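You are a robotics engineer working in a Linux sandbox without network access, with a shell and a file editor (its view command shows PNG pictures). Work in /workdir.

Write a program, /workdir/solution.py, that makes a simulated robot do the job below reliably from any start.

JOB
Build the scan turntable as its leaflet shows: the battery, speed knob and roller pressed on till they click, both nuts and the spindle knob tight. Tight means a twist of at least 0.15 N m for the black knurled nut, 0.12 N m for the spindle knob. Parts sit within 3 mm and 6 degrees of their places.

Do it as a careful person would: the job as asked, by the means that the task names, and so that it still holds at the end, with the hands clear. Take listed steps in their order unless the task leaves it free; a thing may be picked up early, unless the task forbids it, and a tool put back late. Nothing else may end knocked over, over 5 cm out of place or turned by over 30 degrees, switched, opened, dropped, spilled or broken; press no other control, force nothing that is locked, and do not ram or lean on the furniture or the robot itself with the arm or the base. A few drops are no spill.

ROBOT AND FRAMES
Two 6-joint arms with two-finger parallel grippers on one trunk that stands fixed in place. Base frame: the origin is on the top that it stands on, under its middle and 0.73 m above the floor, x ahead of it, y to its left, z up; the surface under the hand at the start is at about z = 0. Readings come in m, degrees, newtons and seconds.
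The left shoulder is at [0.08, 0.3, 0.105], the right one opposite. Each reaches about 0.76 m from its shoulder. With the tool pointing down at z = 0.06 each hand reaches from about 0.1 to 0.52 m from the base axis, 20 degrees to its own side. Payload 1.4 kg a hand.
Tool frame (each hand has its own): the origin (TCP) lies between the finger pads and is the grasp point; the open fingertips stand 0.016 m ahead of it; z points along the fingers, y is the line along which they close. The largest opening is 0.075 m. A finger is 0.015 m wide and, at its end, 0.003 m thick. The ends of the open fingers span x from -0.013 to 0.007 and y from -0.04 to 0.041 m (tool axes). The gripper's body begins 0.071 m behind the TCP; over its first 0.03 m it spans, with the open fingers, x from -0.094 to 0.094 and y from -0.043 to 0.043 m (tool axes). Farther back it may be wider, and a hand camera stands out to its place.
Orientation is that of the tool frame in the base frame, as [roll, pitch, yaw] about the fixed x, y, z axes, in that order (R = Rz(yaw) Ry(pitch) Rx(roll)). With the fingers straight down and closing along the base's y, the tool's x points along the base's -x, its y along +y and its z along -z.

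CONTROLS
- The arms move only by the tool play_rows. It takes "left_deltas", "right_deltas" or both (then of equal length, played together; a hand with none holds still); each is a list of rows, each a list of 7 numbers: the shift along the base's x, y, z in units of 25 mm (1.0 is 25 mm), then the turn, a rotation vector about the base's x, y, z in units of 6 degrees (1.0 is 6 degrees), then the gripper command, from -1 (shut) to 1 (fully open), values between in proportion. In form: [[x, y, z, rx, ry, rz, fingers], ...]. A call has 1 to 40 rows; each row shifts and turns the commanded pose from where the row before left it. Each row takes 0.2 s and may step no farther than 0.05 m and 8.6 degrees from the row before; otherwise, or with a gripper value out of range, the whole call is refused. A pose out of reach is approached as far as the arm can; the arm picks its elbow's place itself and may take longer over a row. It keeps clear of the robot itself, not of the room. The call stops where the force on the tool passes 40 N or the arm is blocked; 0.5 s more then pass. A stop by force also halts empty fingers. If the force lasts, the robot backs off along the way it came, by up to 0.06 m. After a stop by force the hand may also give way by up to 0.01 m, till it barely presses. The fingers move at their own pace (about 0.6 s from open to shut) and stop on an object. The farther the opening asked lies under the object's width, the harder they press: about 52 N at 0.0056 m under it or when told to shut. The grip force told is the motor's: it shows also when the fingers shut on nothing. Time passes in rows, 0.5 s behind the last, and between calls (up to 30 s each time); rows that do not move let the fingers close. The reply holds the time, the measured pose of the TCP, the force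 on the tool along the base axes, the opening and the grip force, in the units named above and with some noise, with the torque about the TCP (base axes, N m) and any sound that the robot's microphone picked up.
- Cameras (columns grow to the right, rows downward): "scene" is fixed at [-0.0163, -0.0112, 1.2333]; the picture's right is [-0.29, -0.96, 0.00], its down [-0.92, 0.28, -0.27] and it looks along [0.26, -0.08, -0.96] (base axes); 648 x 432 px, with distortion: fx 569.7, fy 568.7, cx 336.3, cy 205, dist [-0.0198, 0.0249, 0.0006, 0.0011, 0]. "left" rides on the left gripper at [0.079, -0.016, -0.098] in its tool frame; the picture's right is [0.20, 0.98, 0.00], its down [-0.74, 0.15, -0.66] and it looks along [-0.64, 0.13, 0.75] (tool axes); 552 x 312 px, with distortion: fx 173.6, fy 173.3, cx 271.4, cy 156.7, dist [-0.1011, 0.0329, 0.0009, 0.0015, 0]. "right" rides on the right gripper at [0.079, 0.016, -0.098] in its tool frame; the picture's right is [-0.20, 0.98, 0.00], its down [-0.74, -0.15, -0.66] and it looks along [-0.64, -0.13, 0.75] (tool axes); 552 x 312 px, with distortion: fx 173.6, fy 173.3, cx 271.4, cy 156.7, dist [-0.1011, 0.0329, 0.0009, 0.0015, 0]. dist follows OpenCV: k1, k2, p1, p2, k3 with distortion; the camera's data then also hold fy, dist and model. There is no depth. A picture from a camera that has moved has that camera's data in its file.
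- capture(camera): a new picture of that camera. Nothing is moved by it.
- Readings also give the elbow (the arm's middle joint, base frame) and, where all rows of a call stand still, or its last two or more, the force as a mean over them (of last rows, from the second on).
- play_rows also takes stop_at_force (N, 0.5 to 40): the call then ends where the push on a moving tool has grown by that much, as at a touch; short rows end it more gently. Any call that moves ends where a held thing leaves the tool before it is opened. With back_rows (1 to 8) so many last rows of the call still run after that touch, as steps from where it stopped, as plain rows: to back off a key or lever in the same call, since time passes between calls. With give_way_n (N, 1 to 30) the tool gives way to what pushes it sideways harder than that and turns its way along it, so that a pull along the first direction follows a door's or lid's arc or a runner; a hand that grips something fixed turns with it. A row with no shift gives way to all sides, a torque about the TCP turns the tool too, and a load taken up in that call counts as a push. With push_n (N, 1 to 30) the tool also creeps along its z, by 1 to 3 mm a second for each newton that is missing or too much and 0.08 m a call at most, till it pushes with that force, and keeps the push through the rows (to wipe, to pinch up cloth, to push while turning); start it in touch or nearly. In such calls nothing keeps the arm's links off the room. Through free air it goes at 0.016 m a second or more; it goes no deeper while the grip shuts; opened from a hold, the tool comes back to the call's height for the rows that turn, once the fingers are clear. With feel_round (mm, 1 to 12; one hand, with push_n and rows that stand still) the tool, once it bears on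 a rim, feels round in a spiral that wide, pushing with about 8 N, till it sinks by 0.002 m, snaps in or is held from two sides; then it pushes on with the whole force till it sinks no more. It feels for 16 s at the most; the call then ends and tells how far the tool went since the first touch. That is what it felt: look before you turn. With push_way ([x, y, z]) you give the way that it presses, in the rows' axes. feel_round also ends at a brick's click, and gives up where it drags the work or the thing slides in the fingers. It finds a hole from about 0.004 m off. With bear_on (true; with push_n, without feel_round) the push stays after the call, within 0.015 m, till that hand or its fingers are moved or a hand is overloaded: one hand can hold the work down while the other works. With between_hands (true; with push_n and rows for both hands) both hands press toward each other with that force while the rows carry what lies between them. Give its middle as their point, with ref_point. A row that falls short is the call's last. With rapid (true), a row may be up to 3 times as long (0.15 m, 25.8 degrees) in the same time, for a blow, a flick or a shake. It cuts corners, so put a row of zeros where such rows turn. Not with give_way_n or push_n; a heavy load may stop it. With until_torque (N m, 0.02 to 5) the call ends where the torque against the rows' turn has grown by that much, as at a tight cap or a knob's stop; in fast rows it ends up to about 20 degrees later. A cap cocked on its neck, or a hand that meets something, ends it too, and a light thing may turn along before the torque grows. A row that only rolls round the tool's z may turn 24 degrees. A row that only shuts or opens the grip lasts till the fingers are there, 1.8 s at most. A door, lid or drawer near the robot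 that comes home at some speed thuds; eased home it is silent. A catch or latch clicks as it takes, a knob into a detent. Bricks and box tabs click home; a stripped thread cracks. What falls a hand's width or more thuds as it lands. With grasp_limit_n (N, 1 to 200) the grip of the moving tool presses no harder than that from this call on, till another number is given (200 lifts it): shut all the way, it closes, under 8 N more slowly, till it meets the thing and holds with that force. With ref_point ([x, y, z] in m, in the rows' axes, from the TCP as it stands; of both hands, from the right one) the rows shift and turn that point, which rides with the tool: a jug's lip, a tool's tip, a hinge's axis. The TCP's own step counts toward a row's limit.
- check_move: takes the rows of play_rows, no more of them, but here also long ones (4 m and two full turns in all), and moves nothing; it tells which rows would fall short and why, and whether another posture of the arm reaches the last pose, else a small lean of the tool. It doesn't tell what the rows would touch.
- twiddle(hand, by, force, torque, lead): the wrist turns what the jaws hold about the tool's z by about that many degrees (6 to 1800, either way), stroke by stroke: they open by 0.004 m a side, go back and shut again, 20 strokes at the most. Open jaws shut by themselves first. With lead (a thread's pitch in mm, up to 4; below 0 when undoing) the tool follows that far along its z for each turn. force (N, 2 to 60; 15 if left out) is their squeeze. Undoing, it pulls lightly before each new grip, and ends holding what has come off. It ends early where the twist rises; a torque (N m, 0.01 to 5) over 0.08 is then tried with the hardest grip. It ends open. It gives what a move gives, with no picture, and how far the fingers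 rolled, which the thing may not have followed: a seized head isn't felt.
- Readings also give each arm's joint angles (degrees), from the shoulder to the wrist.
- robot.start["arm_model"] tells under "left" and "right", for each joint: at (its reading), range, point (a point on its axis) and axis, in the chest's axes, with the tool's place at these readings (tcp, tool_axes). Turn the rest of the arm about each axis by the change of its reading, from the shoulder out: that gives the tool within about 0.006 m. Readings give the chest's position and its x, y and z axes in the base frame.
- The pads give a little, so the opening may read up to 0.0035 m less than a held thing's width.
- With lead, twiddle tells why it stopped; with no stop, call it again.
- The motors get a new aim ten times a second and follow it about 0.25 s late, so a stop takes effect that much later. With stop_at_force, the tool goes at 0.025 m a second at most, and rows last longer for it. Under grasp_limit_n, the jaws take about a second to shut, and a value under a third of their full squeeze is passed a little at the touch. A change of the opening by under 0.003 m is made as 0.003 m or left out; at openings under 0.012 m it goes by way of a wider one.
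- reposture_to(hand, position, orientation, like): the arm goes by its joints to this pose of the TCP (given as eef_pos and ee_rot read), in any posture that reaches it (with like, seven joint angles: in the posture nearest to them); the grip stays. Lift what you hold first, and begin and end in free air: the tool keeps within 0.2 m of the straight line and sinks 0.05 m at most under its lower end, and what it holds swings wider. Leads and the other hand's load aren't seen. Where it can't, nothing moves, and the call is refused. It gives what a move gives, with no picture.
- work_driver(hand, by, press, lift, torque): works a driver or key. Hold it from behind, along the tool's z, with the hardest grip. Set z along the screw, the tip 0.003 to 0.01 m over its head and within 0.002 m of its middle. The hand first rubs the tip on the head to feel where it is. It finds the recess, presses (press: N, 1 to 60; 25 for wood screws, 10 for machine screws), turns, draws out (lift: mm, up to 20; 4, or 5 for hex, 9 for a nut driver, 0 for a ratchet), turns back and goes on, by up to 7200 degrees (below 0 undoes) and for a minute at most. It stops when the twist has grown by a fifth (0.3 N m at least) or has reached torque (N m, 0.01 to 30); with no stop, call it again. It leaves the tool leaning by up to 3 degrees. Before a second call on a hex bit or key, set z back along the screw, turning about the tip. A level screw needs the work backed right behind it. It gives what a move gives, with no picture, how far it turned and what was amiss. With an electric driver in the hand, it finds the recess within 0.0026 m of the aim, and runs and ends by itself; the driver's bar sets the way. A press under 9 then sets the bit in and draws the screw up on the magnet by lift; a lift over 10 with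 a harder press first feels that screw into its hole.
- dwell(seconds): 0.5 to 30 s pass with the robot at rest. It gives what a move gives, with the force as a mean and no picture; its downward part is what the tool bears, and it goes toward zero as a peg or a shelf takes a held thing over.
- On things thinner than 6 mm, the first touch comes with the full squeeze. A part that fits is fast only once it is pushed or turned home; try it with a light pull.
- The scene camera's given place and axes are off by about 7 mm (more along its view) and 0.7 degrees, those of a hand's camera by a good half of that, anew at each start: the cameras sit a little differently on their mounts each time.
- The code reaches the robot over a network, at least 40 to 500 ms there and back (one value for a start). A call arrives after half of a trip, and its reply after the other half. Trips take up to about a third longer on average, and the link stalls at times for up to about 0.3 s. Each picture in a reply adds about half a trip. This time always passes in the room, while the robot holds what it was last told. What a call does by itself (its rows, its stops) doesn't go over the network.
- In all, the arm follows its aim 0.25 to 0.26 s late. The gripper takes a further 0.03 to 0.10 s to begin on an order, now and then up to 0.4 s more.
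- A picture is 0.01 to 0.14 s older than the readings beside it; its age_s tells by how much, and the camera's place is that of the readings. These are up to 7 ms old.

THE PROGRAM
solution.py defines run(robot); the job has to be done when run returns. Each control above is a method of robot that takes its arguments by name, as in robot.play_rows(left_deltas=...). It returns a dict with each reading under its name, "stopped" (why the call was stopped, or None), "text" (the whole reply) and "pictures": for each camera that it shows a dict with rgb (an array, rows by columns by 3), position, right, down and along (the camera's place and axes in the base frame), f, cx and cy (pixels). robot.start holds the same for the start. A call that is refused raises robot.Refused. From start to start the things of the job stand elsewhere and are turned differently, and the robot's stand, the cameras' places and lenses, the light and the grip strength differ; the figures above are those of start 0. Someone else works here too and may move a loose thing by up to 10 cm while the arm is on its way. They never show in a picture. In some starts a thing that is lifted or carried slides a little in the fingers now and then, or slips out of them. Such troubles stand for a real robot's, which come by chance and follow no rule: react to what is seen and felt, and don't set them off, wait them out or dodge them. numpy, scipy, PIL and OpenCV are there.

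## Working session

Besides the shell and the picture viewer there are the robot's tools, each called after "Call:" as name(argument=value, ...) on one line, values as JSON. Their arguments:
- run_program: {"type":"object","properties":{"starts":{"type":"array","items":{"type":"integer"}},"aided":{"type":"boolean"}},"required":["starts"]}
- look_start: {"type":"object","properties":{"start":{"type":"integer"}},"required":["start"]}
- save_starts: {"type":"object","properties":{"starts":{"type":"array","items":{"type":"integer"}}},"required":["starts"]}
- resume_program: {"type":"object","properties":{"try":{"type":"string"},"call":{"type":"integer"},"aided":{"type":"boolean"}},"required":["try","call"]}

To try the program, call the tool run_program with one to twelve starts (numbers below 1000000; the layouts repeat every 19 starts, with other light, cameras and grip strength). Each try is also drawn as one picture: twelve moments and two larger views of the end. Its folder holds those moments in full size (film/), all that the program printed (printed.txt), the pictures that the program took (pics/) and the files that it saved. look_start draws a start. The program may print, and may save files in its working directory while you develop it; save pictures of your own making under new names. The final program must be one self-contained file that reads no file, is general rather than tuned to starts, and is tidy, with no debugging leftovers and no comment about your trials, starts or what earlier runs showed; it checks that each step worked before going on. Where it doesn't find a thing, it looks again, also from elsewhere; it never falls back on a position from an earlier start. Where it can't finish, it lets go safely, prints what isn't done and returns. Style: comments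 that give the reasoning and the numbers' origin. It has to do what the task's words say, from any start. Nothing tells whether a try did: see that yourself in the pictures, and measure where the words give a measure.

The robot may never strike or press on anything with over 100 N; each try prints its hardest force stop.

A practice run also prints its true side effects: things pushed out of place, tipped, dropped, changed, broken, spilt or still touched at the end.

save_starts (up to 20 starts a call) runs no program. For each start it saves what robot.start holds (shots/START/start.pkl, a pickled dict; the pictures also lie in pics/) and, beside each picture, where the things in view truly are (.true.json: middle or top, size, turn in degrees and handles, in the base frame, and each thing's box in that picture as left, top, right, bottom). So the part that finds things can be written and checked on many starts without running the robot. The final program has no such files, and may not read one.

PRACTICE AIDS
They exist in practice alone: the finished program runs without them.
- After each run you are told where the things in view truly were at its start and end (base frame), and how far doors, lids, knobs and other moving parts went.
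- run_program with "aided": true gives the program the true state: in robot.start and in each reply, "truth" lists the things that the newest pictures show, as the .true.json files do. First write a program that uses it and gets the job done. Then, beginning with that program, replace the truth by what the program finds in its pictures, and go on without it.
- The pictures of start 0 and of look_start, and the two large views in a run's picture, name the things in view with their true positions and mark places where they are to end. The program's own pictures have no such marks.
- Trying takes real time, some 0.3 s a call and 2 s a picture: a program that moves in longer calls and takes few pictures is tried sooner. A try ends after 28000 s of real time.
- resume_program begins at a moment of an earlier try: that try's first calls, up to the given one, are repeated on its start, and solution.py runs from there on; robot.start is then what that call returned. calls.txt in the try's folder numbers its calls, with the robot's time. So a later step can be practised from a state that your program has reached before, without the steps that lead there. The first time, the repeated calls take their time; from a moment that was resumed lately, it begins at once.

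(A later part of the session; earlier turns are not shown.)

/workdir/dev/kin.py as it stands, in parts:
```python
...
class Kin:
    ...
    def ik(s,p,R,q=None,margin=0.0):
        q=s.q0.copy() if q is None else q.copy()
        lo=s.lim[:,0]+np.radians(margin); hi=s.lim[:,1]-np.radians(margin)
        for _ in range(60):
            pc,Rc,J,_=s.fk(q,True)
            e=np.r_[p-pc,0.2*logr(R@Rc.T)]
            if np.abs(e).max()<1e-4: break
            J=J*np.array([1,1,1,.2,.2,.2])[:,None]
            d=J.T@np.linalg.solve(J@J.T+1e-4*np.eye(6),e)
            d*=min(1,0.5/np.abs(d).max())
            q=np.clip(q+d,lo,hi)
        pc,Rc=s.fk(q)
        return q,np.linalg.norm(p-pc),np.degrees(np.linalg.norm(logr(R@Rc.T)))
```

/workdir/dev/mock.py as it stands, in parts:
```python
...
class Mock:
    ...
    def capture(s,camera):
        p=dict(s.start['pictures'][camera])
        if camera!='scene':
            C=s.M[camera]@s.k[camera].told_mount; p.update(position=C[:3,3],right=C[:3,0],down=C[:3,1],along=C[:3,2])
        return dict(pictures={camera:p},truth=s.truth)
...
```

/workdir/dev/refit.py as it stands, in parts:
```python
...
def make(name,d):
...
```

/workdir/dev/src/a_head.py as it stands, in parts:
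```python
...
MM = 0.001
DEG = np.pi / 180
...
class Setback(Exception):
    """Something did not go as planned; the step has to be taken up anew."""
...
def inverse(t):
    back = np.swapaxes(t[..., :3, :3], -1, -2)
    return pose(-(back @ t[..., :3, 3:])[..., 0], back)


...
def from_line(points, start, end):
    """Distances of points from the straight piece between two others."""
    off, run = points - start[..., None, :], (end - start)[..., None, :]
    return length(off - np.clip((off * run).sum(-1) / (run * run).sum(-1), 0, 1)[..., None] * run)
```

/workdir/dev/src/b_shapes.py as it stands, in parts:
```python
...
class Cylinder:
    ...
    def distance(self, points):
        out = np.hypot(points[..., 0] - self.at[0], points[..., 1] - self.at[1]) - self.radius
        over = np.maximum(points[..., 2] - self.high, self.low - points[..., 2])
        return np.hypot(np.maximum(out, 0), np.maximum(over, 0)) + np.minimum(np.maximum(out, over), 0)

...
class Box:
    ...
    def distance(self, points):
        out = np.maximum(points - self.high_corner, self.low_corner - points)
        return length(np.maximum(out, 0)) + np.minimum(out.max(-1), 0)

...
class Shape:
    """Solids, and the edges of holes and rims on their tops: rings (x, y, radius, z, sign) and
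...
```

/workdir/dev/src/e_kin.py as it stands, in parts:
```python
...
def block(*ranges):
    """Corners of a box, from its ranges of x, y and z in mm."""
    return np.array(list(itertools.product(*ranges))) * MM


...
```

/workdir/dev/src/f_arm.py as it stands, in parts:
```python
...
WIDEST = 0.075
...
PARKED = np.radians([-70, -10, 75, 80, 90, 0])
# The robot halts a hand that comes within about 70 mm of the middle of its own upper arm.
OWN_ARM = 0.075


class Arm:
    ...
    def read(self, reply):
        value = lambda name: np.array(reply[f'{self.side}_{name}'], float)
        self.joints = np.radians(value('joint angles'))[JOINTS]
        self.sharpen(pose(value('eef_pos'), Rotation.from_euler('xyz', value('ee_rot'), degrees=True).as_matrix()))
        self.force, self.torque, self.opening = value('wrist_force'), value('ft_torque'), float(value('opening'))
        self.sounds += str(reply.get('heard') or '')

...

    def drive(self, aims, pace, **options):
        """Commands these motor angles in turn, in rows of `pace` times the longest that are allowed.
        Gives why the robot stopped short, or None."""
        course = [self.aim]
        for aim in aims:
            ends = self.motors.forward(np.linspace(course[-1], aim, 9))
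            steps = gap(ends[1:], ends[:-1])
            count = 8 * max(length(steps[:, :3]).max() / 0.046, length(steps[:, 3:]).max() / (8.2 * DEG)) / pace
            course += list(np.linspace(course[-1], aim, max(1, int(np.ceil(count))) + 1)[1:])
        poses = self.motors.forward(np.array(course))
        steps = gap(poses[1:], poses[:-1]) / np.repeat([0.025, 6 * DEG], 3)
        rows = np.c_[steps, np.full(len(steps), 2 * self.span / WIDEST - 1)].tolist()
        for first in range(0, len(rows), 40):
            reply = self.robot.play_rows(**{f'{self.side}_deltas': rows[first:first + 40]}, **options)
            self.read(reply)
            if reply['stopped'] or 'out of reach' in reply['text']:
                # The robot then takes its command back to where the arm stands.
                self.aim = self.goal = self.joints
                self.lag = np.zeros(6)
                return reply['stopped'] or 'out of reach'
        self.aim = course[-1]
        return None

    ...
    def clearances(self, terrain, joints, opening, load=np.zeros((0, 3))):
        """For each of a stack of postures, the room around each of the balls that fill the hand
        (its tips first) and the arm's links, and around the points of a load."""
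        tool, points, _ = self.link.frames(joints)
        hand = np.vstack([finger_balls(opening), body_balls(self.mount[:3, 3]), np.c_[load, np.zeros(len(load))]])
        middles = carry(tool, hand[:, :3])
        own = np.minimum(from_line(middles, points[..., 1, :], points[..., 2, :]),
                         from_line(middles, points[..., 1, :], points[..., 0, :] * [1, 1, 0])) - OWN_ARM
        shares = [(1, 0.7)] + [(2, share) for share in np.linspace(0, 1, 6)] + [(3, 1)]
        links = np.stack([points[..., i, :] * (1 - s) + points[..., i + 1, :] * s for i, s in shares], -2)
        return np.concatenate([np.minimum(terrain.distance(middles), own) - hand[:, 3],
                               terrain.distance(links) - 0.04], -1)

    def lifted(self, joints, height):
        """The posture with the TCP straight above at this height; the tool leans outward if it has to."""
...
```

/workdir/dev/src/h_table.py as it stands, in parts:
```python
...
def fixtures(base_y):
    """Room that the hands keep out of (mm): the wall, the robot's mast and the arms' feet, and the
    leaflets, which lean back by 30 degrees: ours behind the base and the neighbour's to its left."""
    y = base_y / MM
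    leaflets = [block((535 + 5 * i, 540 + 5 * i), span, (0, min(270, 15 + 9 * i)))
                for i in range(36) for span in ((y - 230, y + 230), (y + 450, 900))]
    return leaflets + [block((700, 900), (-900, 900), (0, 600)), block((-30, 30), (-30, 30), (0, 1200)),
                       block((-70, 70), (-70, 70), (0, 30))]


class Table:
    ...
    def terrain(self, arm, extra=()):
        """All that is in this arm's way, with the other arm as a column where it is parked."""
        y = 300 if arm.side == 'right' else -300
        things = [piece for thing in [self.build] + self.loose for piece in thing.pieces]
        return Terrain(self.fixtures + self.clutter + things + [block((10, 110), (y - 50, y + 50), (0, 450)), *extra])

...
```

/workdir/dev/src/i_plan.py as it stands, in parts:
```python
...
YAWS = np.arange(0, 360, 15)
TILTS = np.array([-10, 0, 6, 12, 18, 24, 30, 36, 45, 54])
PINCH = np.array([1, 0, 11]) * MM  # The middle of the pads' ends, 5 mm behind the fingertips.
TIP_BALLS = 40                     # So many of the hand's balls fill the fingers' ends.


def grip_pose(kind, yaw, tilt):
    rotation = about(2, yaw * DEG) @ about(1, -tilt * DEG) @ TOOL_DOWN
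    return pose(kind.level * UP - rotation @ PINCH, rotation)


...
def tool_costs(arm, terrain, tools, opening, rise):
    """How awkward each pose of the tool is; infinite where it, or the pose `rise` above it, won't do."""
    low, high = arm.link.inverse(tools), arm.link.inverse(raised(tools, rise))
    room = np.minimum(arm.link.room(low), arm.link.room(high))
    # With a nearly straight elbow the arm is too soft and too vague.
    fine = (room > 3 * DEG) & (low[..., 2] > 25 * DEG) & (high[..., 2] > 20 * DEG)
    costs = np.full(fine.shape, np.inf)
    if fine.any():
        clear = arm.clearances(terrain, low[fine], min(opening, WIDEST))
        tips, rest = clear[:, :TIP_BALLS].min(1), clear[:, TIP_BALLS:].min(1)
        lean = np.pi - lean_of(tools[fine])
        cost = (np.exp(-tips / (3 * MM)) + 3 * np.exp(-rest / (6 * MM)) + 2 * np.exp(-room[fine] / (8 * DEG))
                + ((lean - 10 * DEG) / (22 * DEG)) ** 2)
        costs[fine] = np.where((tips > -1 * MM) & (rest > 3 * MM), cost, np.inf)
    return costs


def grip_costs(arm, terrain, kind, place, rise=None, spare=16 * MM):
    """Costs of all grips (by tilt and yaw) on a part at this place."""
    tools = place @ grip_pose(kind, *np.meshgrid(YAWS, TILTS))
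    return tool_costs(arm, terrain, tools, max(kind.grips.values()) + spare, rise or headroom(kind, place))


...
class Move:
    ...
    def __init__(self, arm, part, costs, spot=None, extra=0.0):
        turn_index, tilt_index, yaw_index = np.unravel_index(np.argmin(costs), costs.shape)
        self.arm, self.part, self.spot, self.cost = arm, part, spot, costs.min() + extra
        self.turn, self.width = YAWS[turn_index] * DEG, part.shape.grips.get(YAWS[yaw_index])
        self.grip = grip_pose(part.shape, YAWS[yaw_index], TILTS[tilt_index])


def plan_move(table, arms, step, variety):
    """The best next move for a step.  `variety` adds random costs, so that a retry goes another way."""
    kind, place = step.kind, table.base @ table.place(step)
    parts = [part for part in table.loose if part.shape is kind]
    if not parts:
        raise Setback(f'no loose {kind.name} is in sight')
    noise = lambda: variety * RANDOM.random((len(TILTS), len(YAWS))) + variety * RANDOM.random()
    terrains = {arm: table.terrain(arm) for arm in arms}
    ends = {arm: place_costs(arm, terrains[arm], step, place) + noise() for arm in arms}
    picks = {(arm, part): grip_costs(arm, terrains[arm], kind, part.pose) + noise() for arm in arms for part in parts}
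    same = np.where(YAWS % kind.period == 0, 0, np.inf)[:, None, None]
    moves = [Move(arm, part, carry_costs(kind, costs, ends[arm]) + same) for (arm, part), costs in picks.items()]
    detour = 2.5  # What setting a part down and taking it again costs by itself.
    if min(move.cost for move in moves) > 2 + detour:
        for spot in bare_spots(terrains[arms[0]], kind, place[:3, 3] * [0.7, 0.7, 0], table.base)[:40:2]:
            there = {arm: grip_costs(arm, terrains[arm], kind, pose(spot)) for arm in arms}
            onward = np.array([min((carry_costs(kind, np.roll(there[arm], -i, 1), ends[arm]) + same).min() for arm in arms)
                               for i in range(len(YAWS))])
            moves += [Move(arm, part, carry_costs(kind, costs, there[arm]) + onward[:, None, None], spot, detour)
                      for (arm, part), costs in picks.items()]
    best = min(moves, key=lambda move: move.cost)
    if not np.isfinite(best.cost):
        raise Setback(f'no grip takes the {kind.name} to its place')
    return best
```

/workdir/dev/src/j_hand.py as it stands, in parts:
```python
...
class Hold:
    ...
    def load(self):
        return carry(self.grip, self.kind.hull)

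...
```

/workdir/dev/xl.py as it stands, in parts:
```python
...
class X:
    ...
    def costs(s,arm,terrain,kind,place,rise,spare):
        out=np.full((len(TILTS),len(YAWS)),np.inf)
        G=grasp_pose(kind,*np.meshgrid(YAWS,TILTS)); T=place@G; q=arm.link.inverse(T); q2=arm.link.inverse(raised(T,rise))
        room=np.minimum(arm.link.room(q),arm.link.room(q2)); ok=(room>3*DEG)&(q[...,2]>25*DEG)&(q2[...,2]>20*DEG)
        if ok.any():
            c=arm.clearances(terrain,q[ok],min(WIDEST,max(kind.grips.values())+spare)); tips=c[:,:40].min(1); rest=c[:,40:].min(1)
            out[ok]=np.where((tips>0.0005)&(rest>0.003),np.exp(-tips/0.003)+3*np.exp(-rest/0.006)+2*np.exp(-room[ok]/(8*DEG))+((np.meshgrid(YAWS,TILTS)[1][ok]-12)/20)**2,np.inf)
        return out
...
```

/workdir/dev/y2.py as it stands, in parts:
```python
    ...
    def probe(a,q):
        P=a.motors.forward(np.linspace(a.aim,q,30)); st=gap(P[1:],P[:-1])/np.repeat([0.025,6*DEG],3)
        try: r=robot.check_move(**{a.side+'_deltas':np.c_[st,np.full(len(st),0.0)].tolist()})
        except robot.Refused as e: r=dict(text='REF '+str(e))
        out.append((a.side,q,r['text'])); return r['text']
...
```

```bash
cd /workdir/dev; cat src/k_job.py; cat y1.py build.py mock.py t31.py
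```

```text
# ---------------------------------------------------------------------------
# The job.
# ---------------------------------------------------------------------------

OVER_PARTS = 0.085  # With the TCP this high, the fingers pass over any loose part, wherever it is.


class Job:
    def __init__(self, robot):
        self.robot, self.arms = robot, [Arm(robot, side) for side in ('left', 'right')]
        self.table = self.hold = None
        self.done = 0

    def travel(self, arm, goal):
        """Takes an arm to these joint angles, with the other one parked."""
        for other in self.arms:
            if other is not arm:
                self.park(other)
        self.cross(arm, goal)

    def cross(self, arm, goal):
        if not arm.reaches(goal, 0):
            raise Setback(f'the {arm.side} arm cannot reach there')
        terrain = self.table.terrain(arm)
        loaded = self.hold and self.hold.arm is arm
        way, lack = arm.route(terrain, goal, self.hold.load) if loaded else arm.route(terrain, goal, floor=OVER_PARTS)
        if lack > 3 * MM: say('route lacks', round(lack * 1e3))  # DEV
        if lack > 0.02:
            raise Setback(f'the {arm.side} arm has no clear way')
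        arm.follow(way, 0.8 if loaded else 1.0)

    def park(self, arm):
        if length(arm.goal - PARKED) > 5 * DEG:
            self.cross(arm, PARKED)

    def calibrate(self):
        """Has each hand look at the base from the postures that tell most about the arm's errors."""
        calibration = Calibration(self.arms, self.table.base)
        for arm in self.arms:
            seen = 0
            for _ in range(14):
                # Until the first pictures are in, the hand may be 2 cm from where it is reckoned.
                distances, margin = ((0.25, 0.29, 0.33), 0.03) if seen < 2 else ((0.18, 0.23, 0.29), 0.015)
                target = raised(self.table.base, 0.02)[:3, 3]
                terrain = self.table.terrain(arm, [block((0, 600), (-700, 700), (0, 55))])
                postures, cameras = arm.vantages(terrain, target, distances, margin)
                steep = RANDOM.permutation(postures[unit(cameras[:, :3, 3] - target)[:, 2] > 0.5])
                self.travel(arm, max(steep[:60], key=lambda joints: calibration.gain(arm, joints)))
                seen += calibration.learn(arm.look())
                self.table.base = calibration.base()
                if seen == 8:
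                    break
            else:
                raise Setback(f'the {arm.side} hand does not recognise the base')

    def pick(self, move):
        arm, part, kind = move.arm, move.part, move.part.shape
        arm.span = min(WIDEST, move.width + 18 * MM)
        self.travel(arm, arm.link.inverse(raised(part.pose @ move.grip, headroom(kind, part.pose))))
        arm.learn()
        others, spin = self.table.around(part), 0.01 * DEG if kind.period == 15 else 3 * DEG
        doubt = spread(np.array([4, 4, 1.5]) * MM, [0.3 * DEG, 0.3 * DEG, spin])
        view = arm.look()
        fit = search_fit(view, kind, part.pose, doubt, others)
        note('hover', kind=kind, cam=view.pose, tool=arm.tool, w=arm.opening, pose=fit.pose, guess=part.pose, match=fit.match)  # DEV
        if fit.match < 0.5:
            self.table.loose.remove(part)
            raise Setback(f'the {kind.name} is not where it was seen')
        arm.slide(raised(fit.pose @ move.grip, 1 * MM))
        arm.settle(PINCH, 1.3 * MM)
        # The second view comes from another side, and so mends the first one's error in depth.
        view = arm.look()
        fit = Fit(view, kind, fit.pose, fit.doubt + spread(0.5 * MM, 0.2 * DEG), others)
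        note('low', kind=kind, cam=view.pose, tool=arm.tool, w=arm.opening, pose=fit.pose, match=fit.match)  # DEV
        part.pose = fit.pose
        arm.set_fingers(0)
        # The pads give by up to 3.5 mm.
        if not -4.5 * MM < arm.opening - move.width < 2.5 * MM:
            arm.set_fingers(move.width + 18 * MM)
            raise Setback(f'the fingers did not close on the {kind.name}')
        self.hold = Hold(arm, part)
        self.table.loose.remove(part)
        arm.rise(15 * MM)

    def bring(self, place):
        """Takes the held part to this pose."""
        self.travel(self.hold.arm, self.hold.arm.link.inverse(place @ inverse(self.hold.grip)))
        if self.hold.lost:
            raise Setback(f'the {self.hold.kind.name} slipped out')

    def let_go(self):
        hold, arm, self.hold = self.hold, self.hold.arm, None
        clear = headroom(hold.kind, hold.thing.pose)
        arm.relax()
        arm.set_fingers(hold.width + 12 * MM)
        arm.rise(clear)

    def set_down(self, place):
        arm = self.hold.arm
        self.bring(raised(place, 20 * MM))
        arm.learn()
        self.hold.see(arm.look(), [self.table.build])
        arm.slide(raised(place, 2 * MM) @ inverse(self.hold.grip))
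        for _ in range(4):
            if arm.held_up < 4 * MM:
                arm.slide(raised(arm.sent, -4 * MM))
        stands = self.hold.thing.pose
        self.table.loose.append(Thing(self.hold.kind, standing(*stands[:2, 3], yaw_of(stands))))
        self.let_go()

    def inspect(self, arm, step, place):
        """Looks whether the part that the hand has just left sits in its place."""
        view = arm.look()
        base = self.table.sight_base(view, step, Thing(step.kind, self.table.base @ place))
        doubt = spread(np.array([0.5, 0.5, 3]) * MM, 1.5 * DEG)
        fit = search_fit(view, step.kind, base @ place, doubt, [Thing(Assembly(self.table.fitted), base)])
        off = gap(fit.pose, base @ place)
        note('inspect', kind=step.kind, cam=view.pose, tool=arm.tool, w=arm.opening, pose=fit.pose, off=off, match=fit.match, count=fit.count, place=place)  # DEV
        return fit.pose if fit.match > 0.3 else None

    def fit(self, step, turn):
        hold = self.hold
        self.bring(raised(self.table.base @ self.table.place(step, turn), step.top - step.seat + 10 * MM))
        Insertion(self.table, hold, step, turn).run()
        if step.finish == 'screw':
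            self.hold = None  # It must not be lifted any more.
            tighten(self.table, hold, step, turn)
            self.hold = hold
        self.let_go()
        place = self.table.place(step, turn)
        self.inspect(hold.arm, step, place)
        self.table.fitted.append(Thing(step.kind, place))

    def recover(self):
        """Sets down what is still held, and brings the hands clear."""
        if self.hold and not self.hold.lost:
            arm, hold = self.hold.arm, self.hold
            arm.rise(self.hold.kind.height + 0.03)
            terrain = self.table.terrain(arm)
            for spot in bare_spots(terrain, hold.kind, hold.thing.pose[:3, 3], self.table.base):
                places = standing(*spot[:2], YAWS * DEG)
                costs = tool_costs(arm, terrain, places @ inverse(hold.grip), hold.width + 12 * MM, 0.025)
                if costs.min() < 6:
                    self.set_down(places[np.argmin(costs)])
                    break
        self.hold = None
        for arm in self.arms:
            if length(arm.goal - PARKED) > 5 * DEG:
                arm.relax()
                arm.set_fingers(max(arm.span, arm.opening + 10 * MM))
                arm.rise(0.03)
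                self.park(arm)

    def work(self, step):
        setbacks = 0
        for _ in range(10):
            try:
                self.survey()
                move = plan_move(self.table, self.arms, step, 0.4 * setbacks)
                note('move', kind=step.kind, arm=move.arm.side, cost=move.cost, spot=move.spot, grip=move.grip, turn=move.turn, pose=move.part.pose)  # DEV
                self.pick(move)
                if move.spot is None:
                    return self.fit(step, move.turn)
                self.set_down(pose(move.spot, about(2, move.turn)))
            except Setback as setback:
                print(f'Taking up the {step.kind.name} anew: {setback}.')
                note('setback', text=str(setback), tb=traceback.format_exc())  # DEV
                setbacks += 1
                self.recover()
        raise Setback(f'the {step.kind.name} could not be fitted')

    def run(self):
        for arm in self.arms:
            arm.follow([arm.lifted(arm.joints, 0.22), PARKED], 1.0)
        self.table = Table(self.find_base())
        self.calibrate()
        for step in STEPS:
            self.work(step)
            self.done += 1
        for arm in self.arms:
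            self.park(arm)


def run(robot):
    Job(robot).run()
TNAME={'speed controller':CONTROLLER,'battery pack':BATTERY,'can motor':MOTOR,'speed knob':SPEED_KNOB,'drive roller':ROLLER,'idler wheel':IDLER,'drum wheel':DRUM,'ball post':POST,'motor bridge':BRIDGE,'black knurled nut':NUT,'scan platter':PLATTER,'spindle knob':SPINDLE_KNOB,'marker peg':PEG}
class DevJob(Job):
    """truth instead of the detector; a line of print for each step"""
    def truth(s):
        for a in s.arms:
            if s.table: s.park(a)
        s.robot.capture(camera='scene'); return s.robot.truth
    def find_base(s):
        b=[t for t in s.truth() if t['name']=='turntable base'][0]; return standing(*b['centre'][:2],np.radians(b['yaw']))
    def survey(s):
        T=s.truth(); note('truth',truth=T); T=[t for t in T if t['name'] in TNAME]
        if not hasattr(s,'first'): s.first=True; T=T+[t for t in s.robot.start['truth'] if t['name'] in TNAME and not any(length(np.subtract(t['centre'],u['centre']))<0.005 for u in T)]
        b=inverse(s.table.base)
        T=[t for t in T if t['foot_top_z'][0]<0.02 and np.any(np.abs(carry(b,np.array([t['centre']]))[0,:2])>[.125,.07])]
        for t in T:
            k=TNAME[t['name']]; same=[o for o in s.table.loose if o.shape is k]
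            if t['tilt']>5: s.table.clutter.append(carry(pose([*t['centre'][:2],0]),block((-25,25),(-25,25),(0,t['foot_top_z'][1]*1e3)))); continue
            if not any(length(o.pose[:2,3]-t['centre'][:2])<0.012 for o in same):
                gone=[o for o in same if length(o.pose[:2,3]-t['centre'][:2])<0.11 and not any(length(o.pose[:2,3]-u['centre'][:2])<0.012 for u in T)]
                if gone: s.table.loose.remove(gone[0]); say('moved',k.name)
                s.table.loose.append(Thing(k,standing(*t['centre'][:2],np.radians(t['yaw']))))
    def work(s,step):
        checkpoint(s); n=len(REC.notes); c=len(REC.log)
        try: super().work(step)
        finally: print(summary(step,REC.notes[n:],len(REC.log)-c,c+BASECALL))
    def run(s):
        if not s.table: return super().run()
        for step in STEPS[s.done:LAST]: s.work(step); s.done+=1
        s.truth()
def summary(step,N,calls,c):
    g=lambda t:[n for n in N if n['tag']==t]; o='%d %s %s c%d p%d'%(c,step.kind.name[-6:],''.join(n['arm'][0] for n in g('move')),calls,len(g('peck'))-1)
    if g('sink'): o+=' r%d'%g('sink')[-1]['rocks']
    if step.finish=='click': o+=' snap' if g('press') and g('press')[-1]['snap'] else ' NOSNAP'
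    if g('stroke'): o+=' s%d T%.2f'%(len(g('stroke')),(g('creep') or g('stroke'))[-1]['T'])
    if g('inspect'): i=g('inspect')[-1]; o+=' m%.2f z%.1f'%(i['match'],i['off'][2]*1e3)
    return o
LAST=99
def run(robot):
    s=restore() if STATE else DevJob(robot); s.robot=robot
    for a in s.arms: a.robot=robot
    s.run()
"""build.py [extra files...] [ck file] [NAME=value] -> ../solution.py ; 'final' alone builds without the recorder and the DEV lines"""
import sys,glob,base64,zlib,re
src=''.join(open(f).read() for f in sorted(glob.glob('/workdir/dev/src/*.py')))
if sys.argv[1:]==['final']: src=''.join(l for l in src.splitlines(True) if not l.rstrip().endswith('# DEV'))
else:
    ck=[f for f in sys.argv[1:] if f.endswith('.pkl')]
    src+=''.join('\n\n'+open('/workdir/dev/'+f).read() for f in sys.argv[1:] if f.endswith('.py'))+open('/workdir/dev/rec.py').read()
    src+=''.join(a+'\n' for a in sys.argv[1:] if '=' in a)
    src+='STATE=%r\nBASECALL=%d\n'%((base64.b64encode(zlib.compress(open(ck[0],'rb').read())),int(re.findall(r'ck_(\d+)',ck[0])[0])) if ck else (None,0))
compile(src,'solution.py','exec'); open('/workdir/solution.py','w').write(src); print(len(src.splitlines()),'lines')
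"""kinematic stand-in with perfect sight, to catch crashes and planning gaps before a real run"""
import os; os.environ['OMP_NUM_THREADS']='1'; os.environ['OPENBLAS_NUM_THREADS']='1'
import sys,pickle,json,glob,numpy as np
sys.path.insert(0,'/workdir'); import importlib; S=importlib.import_module('solution')
class F:
    def __init__(s,view,shape,guess,doubt,*a,**k): s.pose,s.doubt,s.match,s.count=guess,doubt,.9,100
S.Fit=S.search_fit=F; S.Calibration.learn=lambda s,v:True; S.checkpoint=lambda o:0
G=dict(w=0,ins=None,turn=0)
def wrap(cls,name,before):
    f=getattr(cls,name)
    def g(s,*a,**k): before(s,*a); return f(s,*a,**k)
    setattr(cls,name,g)
def on_pick(s,move):
    G.update(w=move.width-.002,ins=None,turn=0); M.truth[:]=[t for t in M.truth if np.hypot(*(np.array(t['centre'][:2])-move.part.pose[:2,3]))>.01]
wrap(S.Job,'pick',on_pick); wrap(S.Insertion,'run',lambda s:G.update(ins=s,n=0)); wrap(S.Insertion,'peck',lambda s,*a:G.update(n=G['n']+1)); wrap(S.Job,'let_go',lambda s:G.update(ins=None))
class Mock:
    Refused=ValueError
    def __init__(s,st):
        s.start=pickle.load(open(f'/workdir/shots/{st}/start.pkl','rb')); s.truth=[]
        for f in sorted(glob.glob(f'/workdir/shots/{st}/pics/*.true.json'))[::-1]: s.truth+=[t for t in json.load(open(f))['things'] if not any(t['centre']==u['centre'] for u in s.truth)]
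        b=[t for t in s.truth if 'base' in t['name']][0]; s.r=dict(s.start); s.start['truth']=[]
        for n,k in S.TNAME.items():   # the lists are cut at 16: put what is missing on free spots
            for _ in range(sum(st.kind is k for st in S.STEPS)-sum(t['name']==n for t in s.truth)):
                p=max(([x,y] for x in np.arange(.15,.45,.03) for y in np.arange(-.5,.2,.03)),key=lambda p:min(np.hypot(p[0]-t['centre'][0],p[1]-t['centre'][1])-max(t['size'][:2])*.6 for t in s.truth))
                s.truth.append(dict(name=n,centre=p+[0],yaw=0,tilt=0,foot_top_z=[0,.02],size=[.02]*3))
        s.k={d:S.Arm(s,d) for d in('left','right')}; s.T={d:a.tool for d,a in s.k.items()}
    def play_rows(s,**kw):
        s.r['heard']=None; s.r['stopped']=None
        for d in s.T:
            if d+'_deltas' not in kw: continue
            for row in kw[d+'_deltas']:
                st=np.array(row[:6])*np.repeat([.025,6*S.DEG],3); assert S.length(st[:3])<=.05 and S.length(st[3:])<=8.6*S.DEG,row
                s.T[d]=S.nudged(s.T[d],st); s.r[d+'_opening']=max(G['w'],(row[6]+1)/2*.075)
                if row[6]==-1 and 'until_torque' in kw: G['turn']-=st[5]
            T=s.T[d]; I=G['ins']; f=0
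            if I:
                floor=I.step.rim if G['n']<3 else I.step.rim-.003 if I.step.finish=='screw' and not G['turn'] else I.step.seat
                pen=max(0,floor-(T@I.hold.grip)[2,3]); T=S.raised(T,pen); f=pen*600
                if f>16: s.r['heard']='snap'
            s.r[d+'_wrist_force']=[0,0,f]; s.r[d+'_ft_torque']=[0,0,.05+.5*(G['turn']>38)]
            s.r[d+'_eef_pos']=T[:3,3]; s.r[d+'_ee_rot']=S.Rotation.from_matrix(T[:3,:3]).as_euler('xyz',degrees=True); s.r[d+'_joint angles']=np.insert(np.degrees(s.k[d].motors.inverse(T)),2,0); s.__dict__.setdefault('M',{})[d]=T
        return dict(s.r,pictures={})
    def capture(s,camera):
        p=dict(s.start['pictures'][camera])
        if camera!='scene':
            C=s.M[camera]@s.k[camera].told_mount; p.update(position=C[:3,3],right=C[:3,0],down=C[:3,1],along=C[:3,2])
        return dict(pictures={camera:p},truth=s.truth)
if __name__=='__main__':
    os.chdir('/tmp'); S.SLACK=S.SLACK*0
    for st in sys.argv[1:]: print('== start',st); M=Mock(int(st)); S.run(M)
from lib import *
exec(open('y1.py').read().split('class')[0])
class Rb:
    def __init__(s,st): s.start=pickle.load(open(f'/workdir/shots/{st}/start.pkl','rb'))
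def truth(st):
    T=[]
    for f in sorted(__import__('glob').glob(f'/workdir/shots/{st}/pics/*.true.json'))[::-1]: T+=[t for t in json.load(open(f))['things'] if not any(t['centre']==u['centre'] for u in T)]
    return T
if __name__=='__main__':
  for st in range(19):
    T=truth(st); b=[t for t in T if 'base' in t['name']][0]; tb=Table(standing(*b['centre'][:2],np.radians(b['yaw']))); r=Rb(st); arms=[Arm(r,d) for d in('left','right')]
    tb.loose=[Thing(TNAME[t['name']],standing(*t['centre'][:2],np.radians(t['yaw']))) for t in T if t['name'] in TNAME]; ter={a:tb.terrain(a) for a in arms}; o=[]
    for p in tb.loose:
        c=[(grip_costs(a,ter[a],p.shape,p.pose)+np.where(np.isin(YAWS,list(p.shape.grips)),0,np.inf)).min() for a in arms]
        if min(c)>2.2: o.append('%s(%.0f,%.0f) %.1f %.1f'%(p.shape.name,*(p.pose[:2,3]*1e3),*c))
    print(st,len(tb.loose),b['centre'][:2],b['yaw'],o)
```

```bash
cd /workdir/dev; cat rec.py lib.py t32.py; python3 - <<'E'
import json,glob
for st in (0,14):
    d=json.load(open(sorted(glob.glob(f'/workdir/shots/{st}/pics/*scene.true.json'))[0]))
    print([k for k in d]); 
    for t in d['things']: print(t['name'],t['centre'],t['size'],t['yaw'],t['tilt'])
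E
```

```text
# ===== DEV ONLY =====
import pickle, time, traceback, base64, zlib
np.set_printoptions(precision=2,suppress=True,linewidth=200)
class Recorder:
    def __init__(s,robot): s._r=robot; s.start=robot.start; s.Refused=robot.Refused; s.log=[]; s.truth=robot.start.get('truth'); s.notes=[]; s.t=0
    def __getattr__(s,name):
        f=getattr(s._r,name)
        def call(**kw):
            t0=time.time()
            try: r=f(**kw)
            except s.Refused as e: s.log.append((name,kw,('refused',str(e)),0)); raise
            q=dict(r); q['pictures']={k:{a:b for a,b in v.items() if a!='rgb'} for k,v in (r.get('pictures') or {}).items()}
            s.log.append((name,kw,q,time.time()-t0)); s.truth=r.get('truth') or s.truth; s.t=r.get('time_s',s.t)
            return r
        return call
    def dump(s): pickle.dump(dict(start=s.start,log=s.log,notes=s.notes),open('rec.pkl','wb'))
REC=None
def _plain(v):
    if isinstance(v,Shape): return getattr(v,'name','base')
    if isinstance(v,(list,tuple)): return [_plain(x) for x in v]
    return v.copy() if isinstance(v,np.ndarray) else v
def note(tag,**kw): REC.notes.append(dict(tag=tag,call=len(REC.log),**{k:_plain(v) for k,v in kw.items()}))
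def say(*a): print('[%d %.0f]'%(len(REC.log),REC.t),*a)
_run=run
def run(robot):
    global REC
    REC=Recorder(robot); t0=time.time()
    try: _run(REC)
    except Exception: print(traceback.format_exc()[-700:])
    finally: REC.dump(); print('wall %.0f calls %d sim %.0f'%(time.time()-t0,len(REC.log),REC.t))
import io
def _named(): return {id(v):k for k,v in globals().items() if isinstance(v,type) and v.__module__==Recorder.__module__ or isinstance(v,Shape) or type(v).__name__=='Step'}
def checkpoint(obj):
    names=_named()
    class P(pickle.Pickler):
        def persistent_id(s,o): return 'REC' if o is REC else names.get(id(o))
    f=io.BytesIO(); P(f,4).dump(obj); open('ck_%d.pkl'%(len(REC.log)+BASECALL),'wb').write(f.getvalue())
def restore():
    class U(pickle.Unpickler):
        def persistent_load(s,k): return globals()[k]
    return U(io.BytesIO(zlib.decompress(base64.b64decode(STATE)))).load()
import os; os.environ['OMP_NUM_THREADS']='1'; os.environ['OPENBLAS_NUM_THREADS']='1'
import glob as _g, pickle, json, time, sys
for _f in sorted(_g.glob('/workdir/dev/src/*.py')): exec(compile(open(_f).read(),_f,'exec'))
from vw import load,mont,gam,zoom
np.set_printoptions(precision=2,suppress=True,linewidth=200)
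def overlay(v,items,sc=3,pad=10,others=(),flip=True):
    im=cv2.resize(gam(v.rgb.astype(np.uint8)),None,fx=sc,fy=sc,interpolation=cv2.INTER_CUBIC); U=[]
    for (sh,pl),col in zip(items,itertools.cycle([(255,0,0),(0,255,255),(255,255,0)])):
        uv=v.edge_marks(sh,pl,others)[1]; U.append(uv)
        for u in uv: cv2.circle(im,tuple(((u+.5)*sc-.5).round().astype(int)),1,col,-1)
    uv=np.vstack(U)
    if len(uv) and pad is not None:
        lo=np.maximum((uv.min(0)-pad)*sc,0).astype(int); hi=((uv.max(0)+pad)*sc).astype(int); im=im[lo[1]:hi[1],lo[0]:hi[0]]
    return im[::-1,::-1] if flip else im
def rec(run):
    d=sorted(_g.glob(f'/workdir/runs/{run}*/rec.pkl'))[0]; R=pickle.load(open(d,'rb')); R['dir']=os.path.dirname(d); return R
def pic_of(R,call):
    """picture of the given call (1-based)"""
    name,kw,r,_=R['log'][call-1]; cam=kw['camera']; p=dict(r['pictures'][cam])
    files=sorted((f for f in _g.glob(R['dir']+'/pics/*_%s.png'%cam) if not os.path.basename(f).startswith('000')),key=lambda f:int(os.path.basename(f).split('_')[0]))
    later=sum(l[0]=='capture' and l[1]['camera']==cam for l in R['log'][call:])
    p['rgb']=cv2.imread(files[-1-later])[:,:,::-1]; return p
from t28 import *
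import re,collections
R=rec('018'); arms={d:Arm(Rb(R['start']),d) for d in('left','right')}; O=pickle.load(open(R['dir']+'/probe.pkl','rb'))
print(collections.Counter(m for o in O for m in set(re.findall(r'row \d+: ([^;]*);',o[2]))))
def bad(t): return bool(re.search(r'\b29\b[ ,]',t.split('(')[0]+' '))
def feats(a,q):
    T,P,_=a.link.frames(q); H=np.vstack([finger_balls(.0375),body_balls(a.mount[:3,3])]); M=carry(T,H[:,:3]); return M,H[:,3],P
G=[slice(0,50),slice(50,130),slice(130,150),slice(150,152),slice(152,155)]
rows=[]
for d,q,t in O[:420]:
    M,r,P=feats(arms[d],q); col=from_line(M,P[0]*[1,1,0],P[0])-r; sh=length(M-P[1])-r; up=from_line(M,P[1],P[2])-r
    rows.append([bad(t)]+[x[g].min()*1e3 for x in(col,sh,up) for g in G])
rows=np.array(rows); ok=rows[rows[:,0]==0,1:]; B=rows[rows[:,0]==1,1:]; print(len(ok),len(B))
np.set_printoptions(precision=0); print('min over ok',ok.min(0)); print('5th',np.sort(ok,0)[4])
m=lambda X:np.minimum(X[:,:5].min(1),X[:,10:].min(1))
print('ok',np.sort(m(ok))[:30]); print('bad',np.sort(m(B))[::-1][:40])
for b in B[np.argsort(-m(B))[:12]]: print(b)
for sl,c,nm in (slice(420,520),(.06,-.3),'other arm'),(slice(520,620),(0,0),'mast'):
    X=np.array([[bad(t)]+[(length(feats(arms[d],q)[0][g,:2]-c)-feats(arms[d],q)[1][g]).min()*1e3 for g in G] for d,q,t in O[sl]])
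    print(nm,'ok',np.sort(X[X[:,0]==0,1:].min(1))[:14],'bad',np.sort(X[X[:,0]==1,1:].min(1))[::-1][:14])
idx=np.arange(420); mm=m(rows[:,1:]); isb=rows[:,0]==1
def show(i):
    d,q,t=O[i]; T=arms[d].link.forward(q); print(i,round(mm[i]) if i<420 else '',(T[:3,3]*1e3).round(),np.degrees(q).round(),re.sub(r'(\d+, ){3,}','.., ',t)[28:230])
print()
for i in idx[~isb][np.argsort(mm[~isb])[:4]]: show(i)
for i in idx[isb][np.argsort(-mm[isb])[:7]]: show(i)
print(collections.Counter(re.sub(r'[-\d.]+','N',o[2].split(';')[-1])[:90] for o in O))
['time_s', 'things']
turntable base [0.411, -0.223, 0.048] [0.25, 0.14, 0.097] -89.0 0
speed controller [0.357, 0.08, 0.016] [0.046, 0.036, 0.031] 65.0 0
can motor [0.303, -0.127, 0.02] [0.026, 0.026, 0.039] 64.0 0
idler wheel [0.458, -0.037, 0.006] [0.044, 0.044, 0.012] 33.0 0
drum wheel [0.156, -0.215, 0.011] [0.056, 0.056, 0.022] -170.0 0
ball post [0.256, -0.313, 0.026] [0.018, 0.018, 0.052] -135.0 0
ball post [0.371, -0.6, 0.026] [0.018, 0.018, 0.052] -52.0 0
ball post [0.095, -0.484, 0.026] [0.018, 0.018, 0.052] -30.0 0
motor bridge [0.099, -0.07, 0.005] [0.026, 0.11, 0.01] 170.0 0
scan platter [0.51, -0.577, 0.011] [0.128, 0.128, 0.022] 52.0 0
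marker peg [0.174, -0.319, 0.022] [0.016, 0.016, 0.044] -54.0 0
marker peg [0.411, -0.417, 0.022] [0.016, 0.016, 0.044] 166.0 0
marker peg [0.295, -0.345, 0.022] [0.016, 0.016, 0.044] -113.0 0
battery pack [0.482, 0.1, 0.01] [0.052, 0.03, 0.02] 107.0 0
speed knob [0.286, -0.05, 0.008] [0.02, 0.02, 0.015] 57.0 0
drive roller [0.326, -0.021, 0.007] [0.016, 0.016, 0.013] -130.0 0
['time_s', 'things']
turntable base [0.407, -0.045, 0.048] [0.25, 0.14, 0.097] -90.0 0
speed controller [0.521, 0.278, 0.016] [0.046, 0.036, 0.031] 5.0 0
can motor [0.255, 0.064, 0.02] [0.026, 0.026, 0.039] 53.0 0
idler wheel [0.601, 0.217, 0.006] [0.044, 0.044, 0.012] 152.0 0
drum wheel [0.189, -0.024, 0.011] [0.056, 0.056, 0.022] -154.0 0
ball post [0.287, -0.048, 0.026] [0.018, 0.018, 0.052] -135.0 0
ball post [0.516, -0.013, 0.026] [0.018, 0.018, 0.052] 77.0 0
ball post [0.332, -0.407, 0.026] [0.018, 0.018, 0.052] 117.0 0
motor bridge [0.385, 0.242, 0.005] [0.026, 0.11, 0.01] 72.0 0
scan platter [0.549, -0.367, 0.011] [0.128, 0.128, 0.022] 28.0 0
marker peg [0.137, -0.171, 0.022] [0.016, 0.016, 0.044] -117.0 0
marker peg [0.336, -0.273, 0.022] [0.016, 0.016, 0.044] 27.0 62
marker peg [0.514, -0.113, 0.022] [0.016, 0.016, 0.044] -106.0 0
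battery pack [0.352, 0.133, 0.01] [0.052, 0.03, 0.02] 174.0 0
speed knob [0.415, 0.15, 0.008] [0.02, 0.02, 0.015] -130.0 0
drive roller [0.273, 0.161, 0.007] [0.016, 0.016, 0.013] 107.0 0
```

View /workdir/start0/pics/000_scene.png

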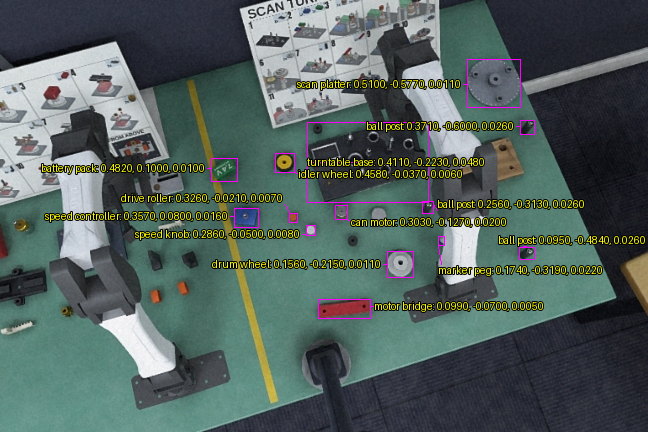

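```bash
cd /workdir/dev; cat y2.py; python3 - <<'E'
import pickle,re,collections
O=pickle.load(open('/workdir/runs/018_start5/probe.pkl','rb'))
c=collections.Counter(re.sub(r'[-\d.]+','N',re.sub(r'(\d+, )+','',o[2]))[:200] for o in O)
for k,v in c.most_common(8): print(v,k)
E
cat t28.py | head -30
```

```text
def run(robot):
    arms=[Arm(robot,d) for d in('left','right')]; L,A=arms; out=[]
    def probe(a,q):
        P=a.motors.forward(np.linspace(a.aim,q,30)); st=gap(P[1:],P[:-1])/np.repeat([0.025,6*DEG],3)
        try: r=robot.check_move(**{a.side+'_deltas':np.c_[st,np.full(len(st),0.0)].tolist()})
        except robot.Refused as e: r=dict(text='REF '+str(e))
        out.append((a.side,q,r['text'])); return r['text']
    def sample(a,c,r0,r1,n,t0):
        k=0
        while k<n:
            r,az=RANDOM.uniform(r0,r1),RANDOM.uniform(-60,100)*DEG; R=about(2,RANDOM.uniform(0,360)*DEG)@about(1,-RANDOM.uniform(t0,54)*DEG)@TOOL_DOWN
            q=a.motors.inverse(pose([c[0]+r*np.cos(az),c[1]+r*np.sin(az),RANDOM.uniform(.02,.06)],R))
            if a.reaches(q): k+=1; t=probe(a,q)
    L.follow([L.lifted(L.joints,0.22),PARKED],1.0); A.follow(A.motors.inverse(pose([.3,-.3,.15],TOOL_DOWN)),1.0); A.set_fingers(0.0375)
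    sample(A,(.06,-.3),.06,.16,420,-30)
    A.follow(PARKED,1.0); L.follow(L.motors.inverse(pose([.3,.1,.15],TOOL_DOWN)),1.0); L.set_fingers(0.0375)
    sample(L,(.06,-.3),.05,.14,100,0); sample(L,(0,0),.05,.14,100,0)
    pickle.dump(out,open('probe.pkl','wb'))
    import collections,re
    for t,n in collections.Counter(re.sub(r'[-\d.]+','N',o[2])[:170] for o in out).most_common(5): print(n,t)
202 every row is in reach
170 right hand would fall short: row N (row N: the arm would meet the robot's body; short by N m and N degrees; no clear posture reaches the last pose from here)
109 right hand would fall short: row N (row N: the arm would meet the robot's body; short by N m and N degrees; no clear posture reaches the last pose from here; it does with the tool turned by [N] degree
71 left hand would fall short: row N (row N: the arm would meet the robot's body; short by N m and N degrees; no clear posture reaches the last pose from here)
32 left hand would fall short: row N (row N: the arm would meet the robot's body; short by N m and N degrees; no clear posture reaches the last pose from here; it does with the tool turned by [N] degrees
20 left hand would fall short: row N (row N: the arm would meet the other arm; short by N m and N degrees; no clear posture reaches the last pose from here)
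7 left hand would fall short: row N (row N: the arm would meet the other arm; short by N m and N degrees; no clear posture reaches the last pose from here; it does with the tool turned by [N] degrees ab
7 left hand would fall short: row N (row N: the arm would meet the robot's body; short by N m and N degrees; another posture of the arm reaches the last pose)
from lib import *
class Rb:
    def __init__(s,st): s.start=st
def track(run):
    R=rec(run); arms={d:Arm(Rb(R['start']),d) for d in('left','right')}; cmd={d:a.tool for d,a in arms.items()}; out={}
    for i,(name,kw,r,_) in enumerate(R['log']):
        if name!='play_rows' or not isinstance(r,dict): continue
        for d,a in arms.items():
            if d+'_deltas' in kw:
                for row in kw[d+'_deltas']: cmd[d]=nudged(cmd[d],np.array(row[:6])*np.repeat([.025,6*DEG],3))
                a.read(r)
                if r['stopped'] or 'out of reach' in r['text'] or 'push_n' in kw: cmd[d]=a.tool
                out[i+1]=(d,a.joints,a.motors.inverse(cmd[d]),a.tool,np.r_[a.force,a.torque],a.motors.jacobian(a.joints),r.get('heard'),cmd[d])
    return out
if __name__=='__main__':
  for run,a,b in ('013_start3',203,211),('014_start3',291,300),('014_start17',260,270),('014_start3',116,120),('014_start3',244,249):
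    o=track(run); print(run); T0=None
    for i in range(a,b+1):
        if i not in o: continue
        d,q,qc,T,w,J,h,C=o[i]; T0=T if T0 is None else T0; e=gap(T,T0)
        print(i,(e[:3]*1e3).round(1),np.degrees(e[3:]).round(1),'F',w[:3].round(0),'dq',np.degrees(qc-q).round(1),'tau',(J.T@w).round(1),h or '')
```

```bash
cd /workdir/dev; python3 - <<'E'
import re
def sub(f,a,b):
    s=open('src/'+f).read(); assert s.count(a)==1,(f,a,s.count(a)); open('src/'+f,'w').write(s.replace(a,b))
sub('f_arm.py','''# The robot halts a hand that comes within about 70 mm of the middle of its own upper arm.
OWN_ARM = 0.075
''','''LINK_RADIUS = 0.04
''')
sub('f_arm.py','''    def drive(self, aims, pace, **options):
        """Commands these motor angles in turn, in rows of `pace` times the longest that are allowed.
        Gives why the robot stopped short, or None."""
        course = [self.aim]
''','''    def rows(self, aims, pace, span):
        """Rows that command these motor angles in turn, `pace` times as long as they may be."""
        course = [self.aim]
''')
sub('f_arm.py','''        rows = np.c_[steps, np.full(len(steps), 2 * self.span / WIDEST - 1)].tolist()
''','''        return np.c_[steps, np.full(len(steps), 2 * span / WIDEST - 1)].tolist()

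    def admits(self, tool, span):
        """Asks the robot whether it would let the hand come to this pose, or finds it too near its body."""
        joints = self.link.inverse(tool)
        rows = self.rows([self.lifted(joints, 0.12), joints], 2, min(span, WIDEST))
        return 'fall short' not in self.robot.check_move(**{f'{self.side}_deltas': rows[:40]})['text']

    def drive(self, aims, pace, **options):
        """Gives why the robot stopped short of the last of these motor angles, or None."""
        rows = self.rows(aims, pace, self.span)
''')
sub('f_arm.py','self.aim = course[-1]','self.aim = aims[-1]')
sub('f_arm.py','''        own = np.minimum(from_line(middles, points[..., 1, :], points[..., 2, :]),
                         from_line(middles, points[..., 1, :], points[..., 0, :] * [1, 1, 0])) - OWN_ARM
''','''        # The robot halts a hand 30 to 70 mm from the middle of its own upper arm, so room there counts half.
        own = (np.minimum(from_line(middles, points[..., 1, :], points[..., 2, :]),
                          from_line(middles, points[..., 1, :], points[..., 0, :] * [1, 1, 0])) - hand[:, 3] - 0.025) / 2
''')
sub('f_arm.py','''np.minimum(terrain.distance(middles), own) - hand[:, 3],
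                               terrain.distance(links) - 0.04], -1)''','''np.minimum(terrain.distance(middles) - hand[:, 3], own),
                               terrain.distance(links) - LINK_RADIUS], -1)''')
sub('h_table.py','''    return leaflets + [block((700, 900), (-900, 900), (0, 600)), block((-30, 30), (-30, 30), (0, 1200)),
                       block((-70, 70), (-70, 70), (0, 30))]
''','''    mast = Shape([Cylinder(radius, 0, top, 'dark') for radius, top in ((54, 15), (40, 70), (26, 1200))])
    return leaflets + mast.pieces + [block((700, 900), (-900, 900), (0, 600))]
''')
sub('h_table.py',"the robot's mast and the arms' feet, and the\n    leaflets, which","the robot's mast on its foot, and the\n    leaflets, which")
sub('i_plan.py','''        turn_index, tilt_index, yaw_index = np.unravel_index(np.argmin(costs), costs.shape)
        self.arm, self.part, self.spot, self.cost = arm, part, spot, costs.min() + extra
        self.turn, self.width = YAWS[turn_index] * DEG, part.shape.grips.get(YAWS[yaw_index])
        self.grip = grip_pose(part.shape, YAWS[yaw_index], TILTS[tilt_index])
''','''        self.arm, self.part, self.spot, self.costs = arm, part, spot, costs + extra
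        self.choose()

    def choose(self):
        turn_index, *self.index = np.unravel_index(np.argmin(self.costs), self.costs.shape)
        tilt, yaw = TILTS[self.index[0]], YAWS[self.index[1]]
        self.cost, self.turn = self.costs.min(), YAWS[turn_index] * DEG
        self.grip, self.width = grip_pose(self.part.shape, yaw, tilt), self.part.shape.grips.get(yaw)

    def rule_out(self, other):
        """Drops the grip of another move, which the robot won't make."""
        if self.arm is other.arm and self.part is other.part:
            self.costs[:, other.index[0], other.index[1]] = np.inf
''')
sub('i_plan.py','''    best = min(moves, key=lambda move: move.cost)
    if not np.isfinite(best.cost):
        raise Setback(f'no grip takes the {kind.name} to its place')
    return best
''','''    for _ in range(60):
        best = min(moves, key=lambda move: move.cost)
        if not np.isfinite(best.cost):
            break
        if best.arm.admits(best.part.pose @ best.grip, best.width + SPARE):
            return best
        for move in moves:
            move.rule_out(best)
        for move in moves:
            move.choose()
    raise Setback(f'no grip takes the {kind.name} to its place')
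''')
sub('i_plan.py','''TIP_BALLS = 40                     # So many of the hand's balls fill the fingers' ends.
''','''TIP_BALLS = 40                     # So many of the hand's balls fill the fingers' ends.
SPARE = 18 * MM                    # The fingers come down this much wider open than a part is.
''')
sub('i_plan.py','spare=16 * MM','spare=SPARE')
sub('i_plan.py','''                + ((lean - 10 * DEG) / (22 * DEG)) ** 2)''','''                + ((lean - 10 * DEG) / (22 * DEG)) ** 2 + np.exp((low[fine][:, 2] - 138 * DEG) / (5 * DEG)))''')
sub('i_plan.py','''    # With a nearly straight elbow the arm is too soft and too vague.
''','''    # With a nearly straight elbow the arm is too soft and too vague; near 140 degrees it meets itself.
''')
s=open('src/k_job.py').read().replace('move.width + 18 * MM','move.width + SPARE'); open('src/k_job.py','w').write(s)
s=open('mock.py').read().replace("    def capture(s,camera):","    def check_move(s,**k): return dict(text='')\n    def capture(s,camera):"); open('mock.py','w').write(s)
E
time python3 t31.py
```

```text
0 15 [0.411, -0.223] -89.0 []
1 15 [0.4, -0.063] -93.0 []
2 15 [0.407, -0.095] -90.0 ['idler(564,163) 2.8 inf']
3 15 [0.355, -0.084] -92.0 []
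4 15 [0.407, -0.045] -90.0 ['ball post(139,-302) inf 4.8']
5 15 [0.407, -0.045] -90.0 []
6 15 [0.403, 0.0] 88.0 ['motor(154,257) 3.1 3.1']
7 15 [0.407, -0.059] -74.0 []
8 15 [0.44, -0.065] -90.0 ['ball post(147,-250) 3.0 2.8']
9 15 [0.403, 0.002] -85.0 ['idler(554,240) 3.0 inf']
10 15 [0.407, -0.095] -90.0 ['ball post(144,-293) 4.7 4.2']
11 15 [0.407, -0.045] -90.0 []
12 15 [0.396, -0.008] -88.0 []
13 15 [0.375, -0.063] -98.0 ['ball post(141,-370) inf 2.4']
14 15 [0.407, -0.045] -90.0 ['idler(601,217) 3.7 inf']
15 15 [0.407, -0.245] -90.0 ['idler(605,41) 2.3 inf', 'roller(141,-276) inf 7.7']
16 15 [0.439, -0.145] -94.0 ['speed controller(160,-291) inf 5.5', 'marker peg(149,-235) 2.5 2.4']
17 15 [0.411, -0.149] -90.0 ['speed knob(139,-240) 3.1 4.9']
18 15 [0.401, -0.058] -94.0 ['ball post(139,-267) 5.5 4.1']
real	0m6.087s
user	0m5.493s
sys	0m0.342s
```

```bash
cd /workdir; ls runs | tr '\n' ' '; for d in runs/*; do n=$(ls $d/pics 2>/dev/null | grep -c scene); echo -n "$n "; done; cat dev/vw.py
```

```text
002_start4 003_start0 004_start4 005_start17 005_start4 006_start17 007_start17 008_start17 008_start4 009_start17 009_start4 010_start17 011_start3 012_start17 013_start3 014_start17 014_start3 015_start17 016_start17 017_start17 018_start5 2 2 2 4 4 4 4 4 4 4 4 8 2 8 18 52 50 0 0 24 2 import pickle,cv2,numpy as np,glob,json,sys
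def load(run):
    return pickle.load(open(glob.glob(f'/workdir/runs/{run}*/log.pkl')[0],'rb'))
def mont(ims,cols,fn='/workdir/v/a.png',labels=None):
    h=max(i.shape[0] for i in ims); w=max(i.shape[1] for i in ims)
    rows=(len(ims)+cols-1)//cols
    W=np.zeros((rows*h,cols*w,3),np.uint8)
    for i,im in enumerate(ims):
        im=np.ascontiguousarray(im).copy()
        cv2.putText(im,str(labels[i] if labels is not None else i),(3,14),0,0.5,(255,255,0),1,cv2.LINE_AA)
        W[i//cols*h:i//cols*h+im.shape[0],i%cols*w:i%cols*w+im.shape[1]]=im
    cv2.imwrite(fn,W[:,:,::-1])
def gam(im,g=0.7): return (255*(im/255.)**g).astype(np.uint8)
def proj(c,P):
    d=np.asarray(P,float)-c['position']; z=d@c['along']; x=d@c['right']/z; y=d@c['down']/z
    r2=x*x+y*y; k=c['dist']; g=1+k[0]*r2+k[1]*r2*r2
    return np.stack([(x*g+2*k[2]*x*y+k[3]*(r2+2*x*x))*c['f']+c['cx'],(y*g+k[2]*(r2+2*y*y)+2*k[3]*x*y)*c['fy']+c['cy']],-1)
def virt(c,T,half,n=270):
    z=np.array(T)-c['position']; D=np.linalg.norm(z); z=z/D
    x=np.cross(z,[0,0,1.]); x/=np.linalg.norm(x); y=np.cross(z,x)
    g=(np.arange(n)-(n-1)/2)/n*2*half
    P=np.array(T)+g[None,:,None]*x+g[:,None,None]*y
    uv=proj(c,P).astype('f4')
    return cv2.remap(c['rgb'],uv[...,0],uv[...,1],cv2.INTER_CUBIC)
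def zoom(im,x0,y0,x1,y1,sc=4,g=0.5,step=20):
    o=cv2.resize(gam(im,g)[y0:y1,x0:x1],None,fx=sc,fy=sc,interpolation=cv2.INTER_CUBIC)
    for x in range(-(-x0//step)*step,x1,step):
        for y in range(-(-y0//step)*step,y1,step):
            cv2.circle(o,(int((x-x0+.5)*sc),int((y-y0+.5)*sc)),1,(255,0,0),-1)
        cv2.putText(o,str(x),(int((x-x0)*sc)-12,o.shape[0]-4),0,0.4,(255,255,0),1)
    for y in range(-(-y0//step)*step,y1,step): cv2.putText(o,str(y),(0,int((y-y0)*sc)+6),0,0.4,(255,255,0),1)
    return o
```

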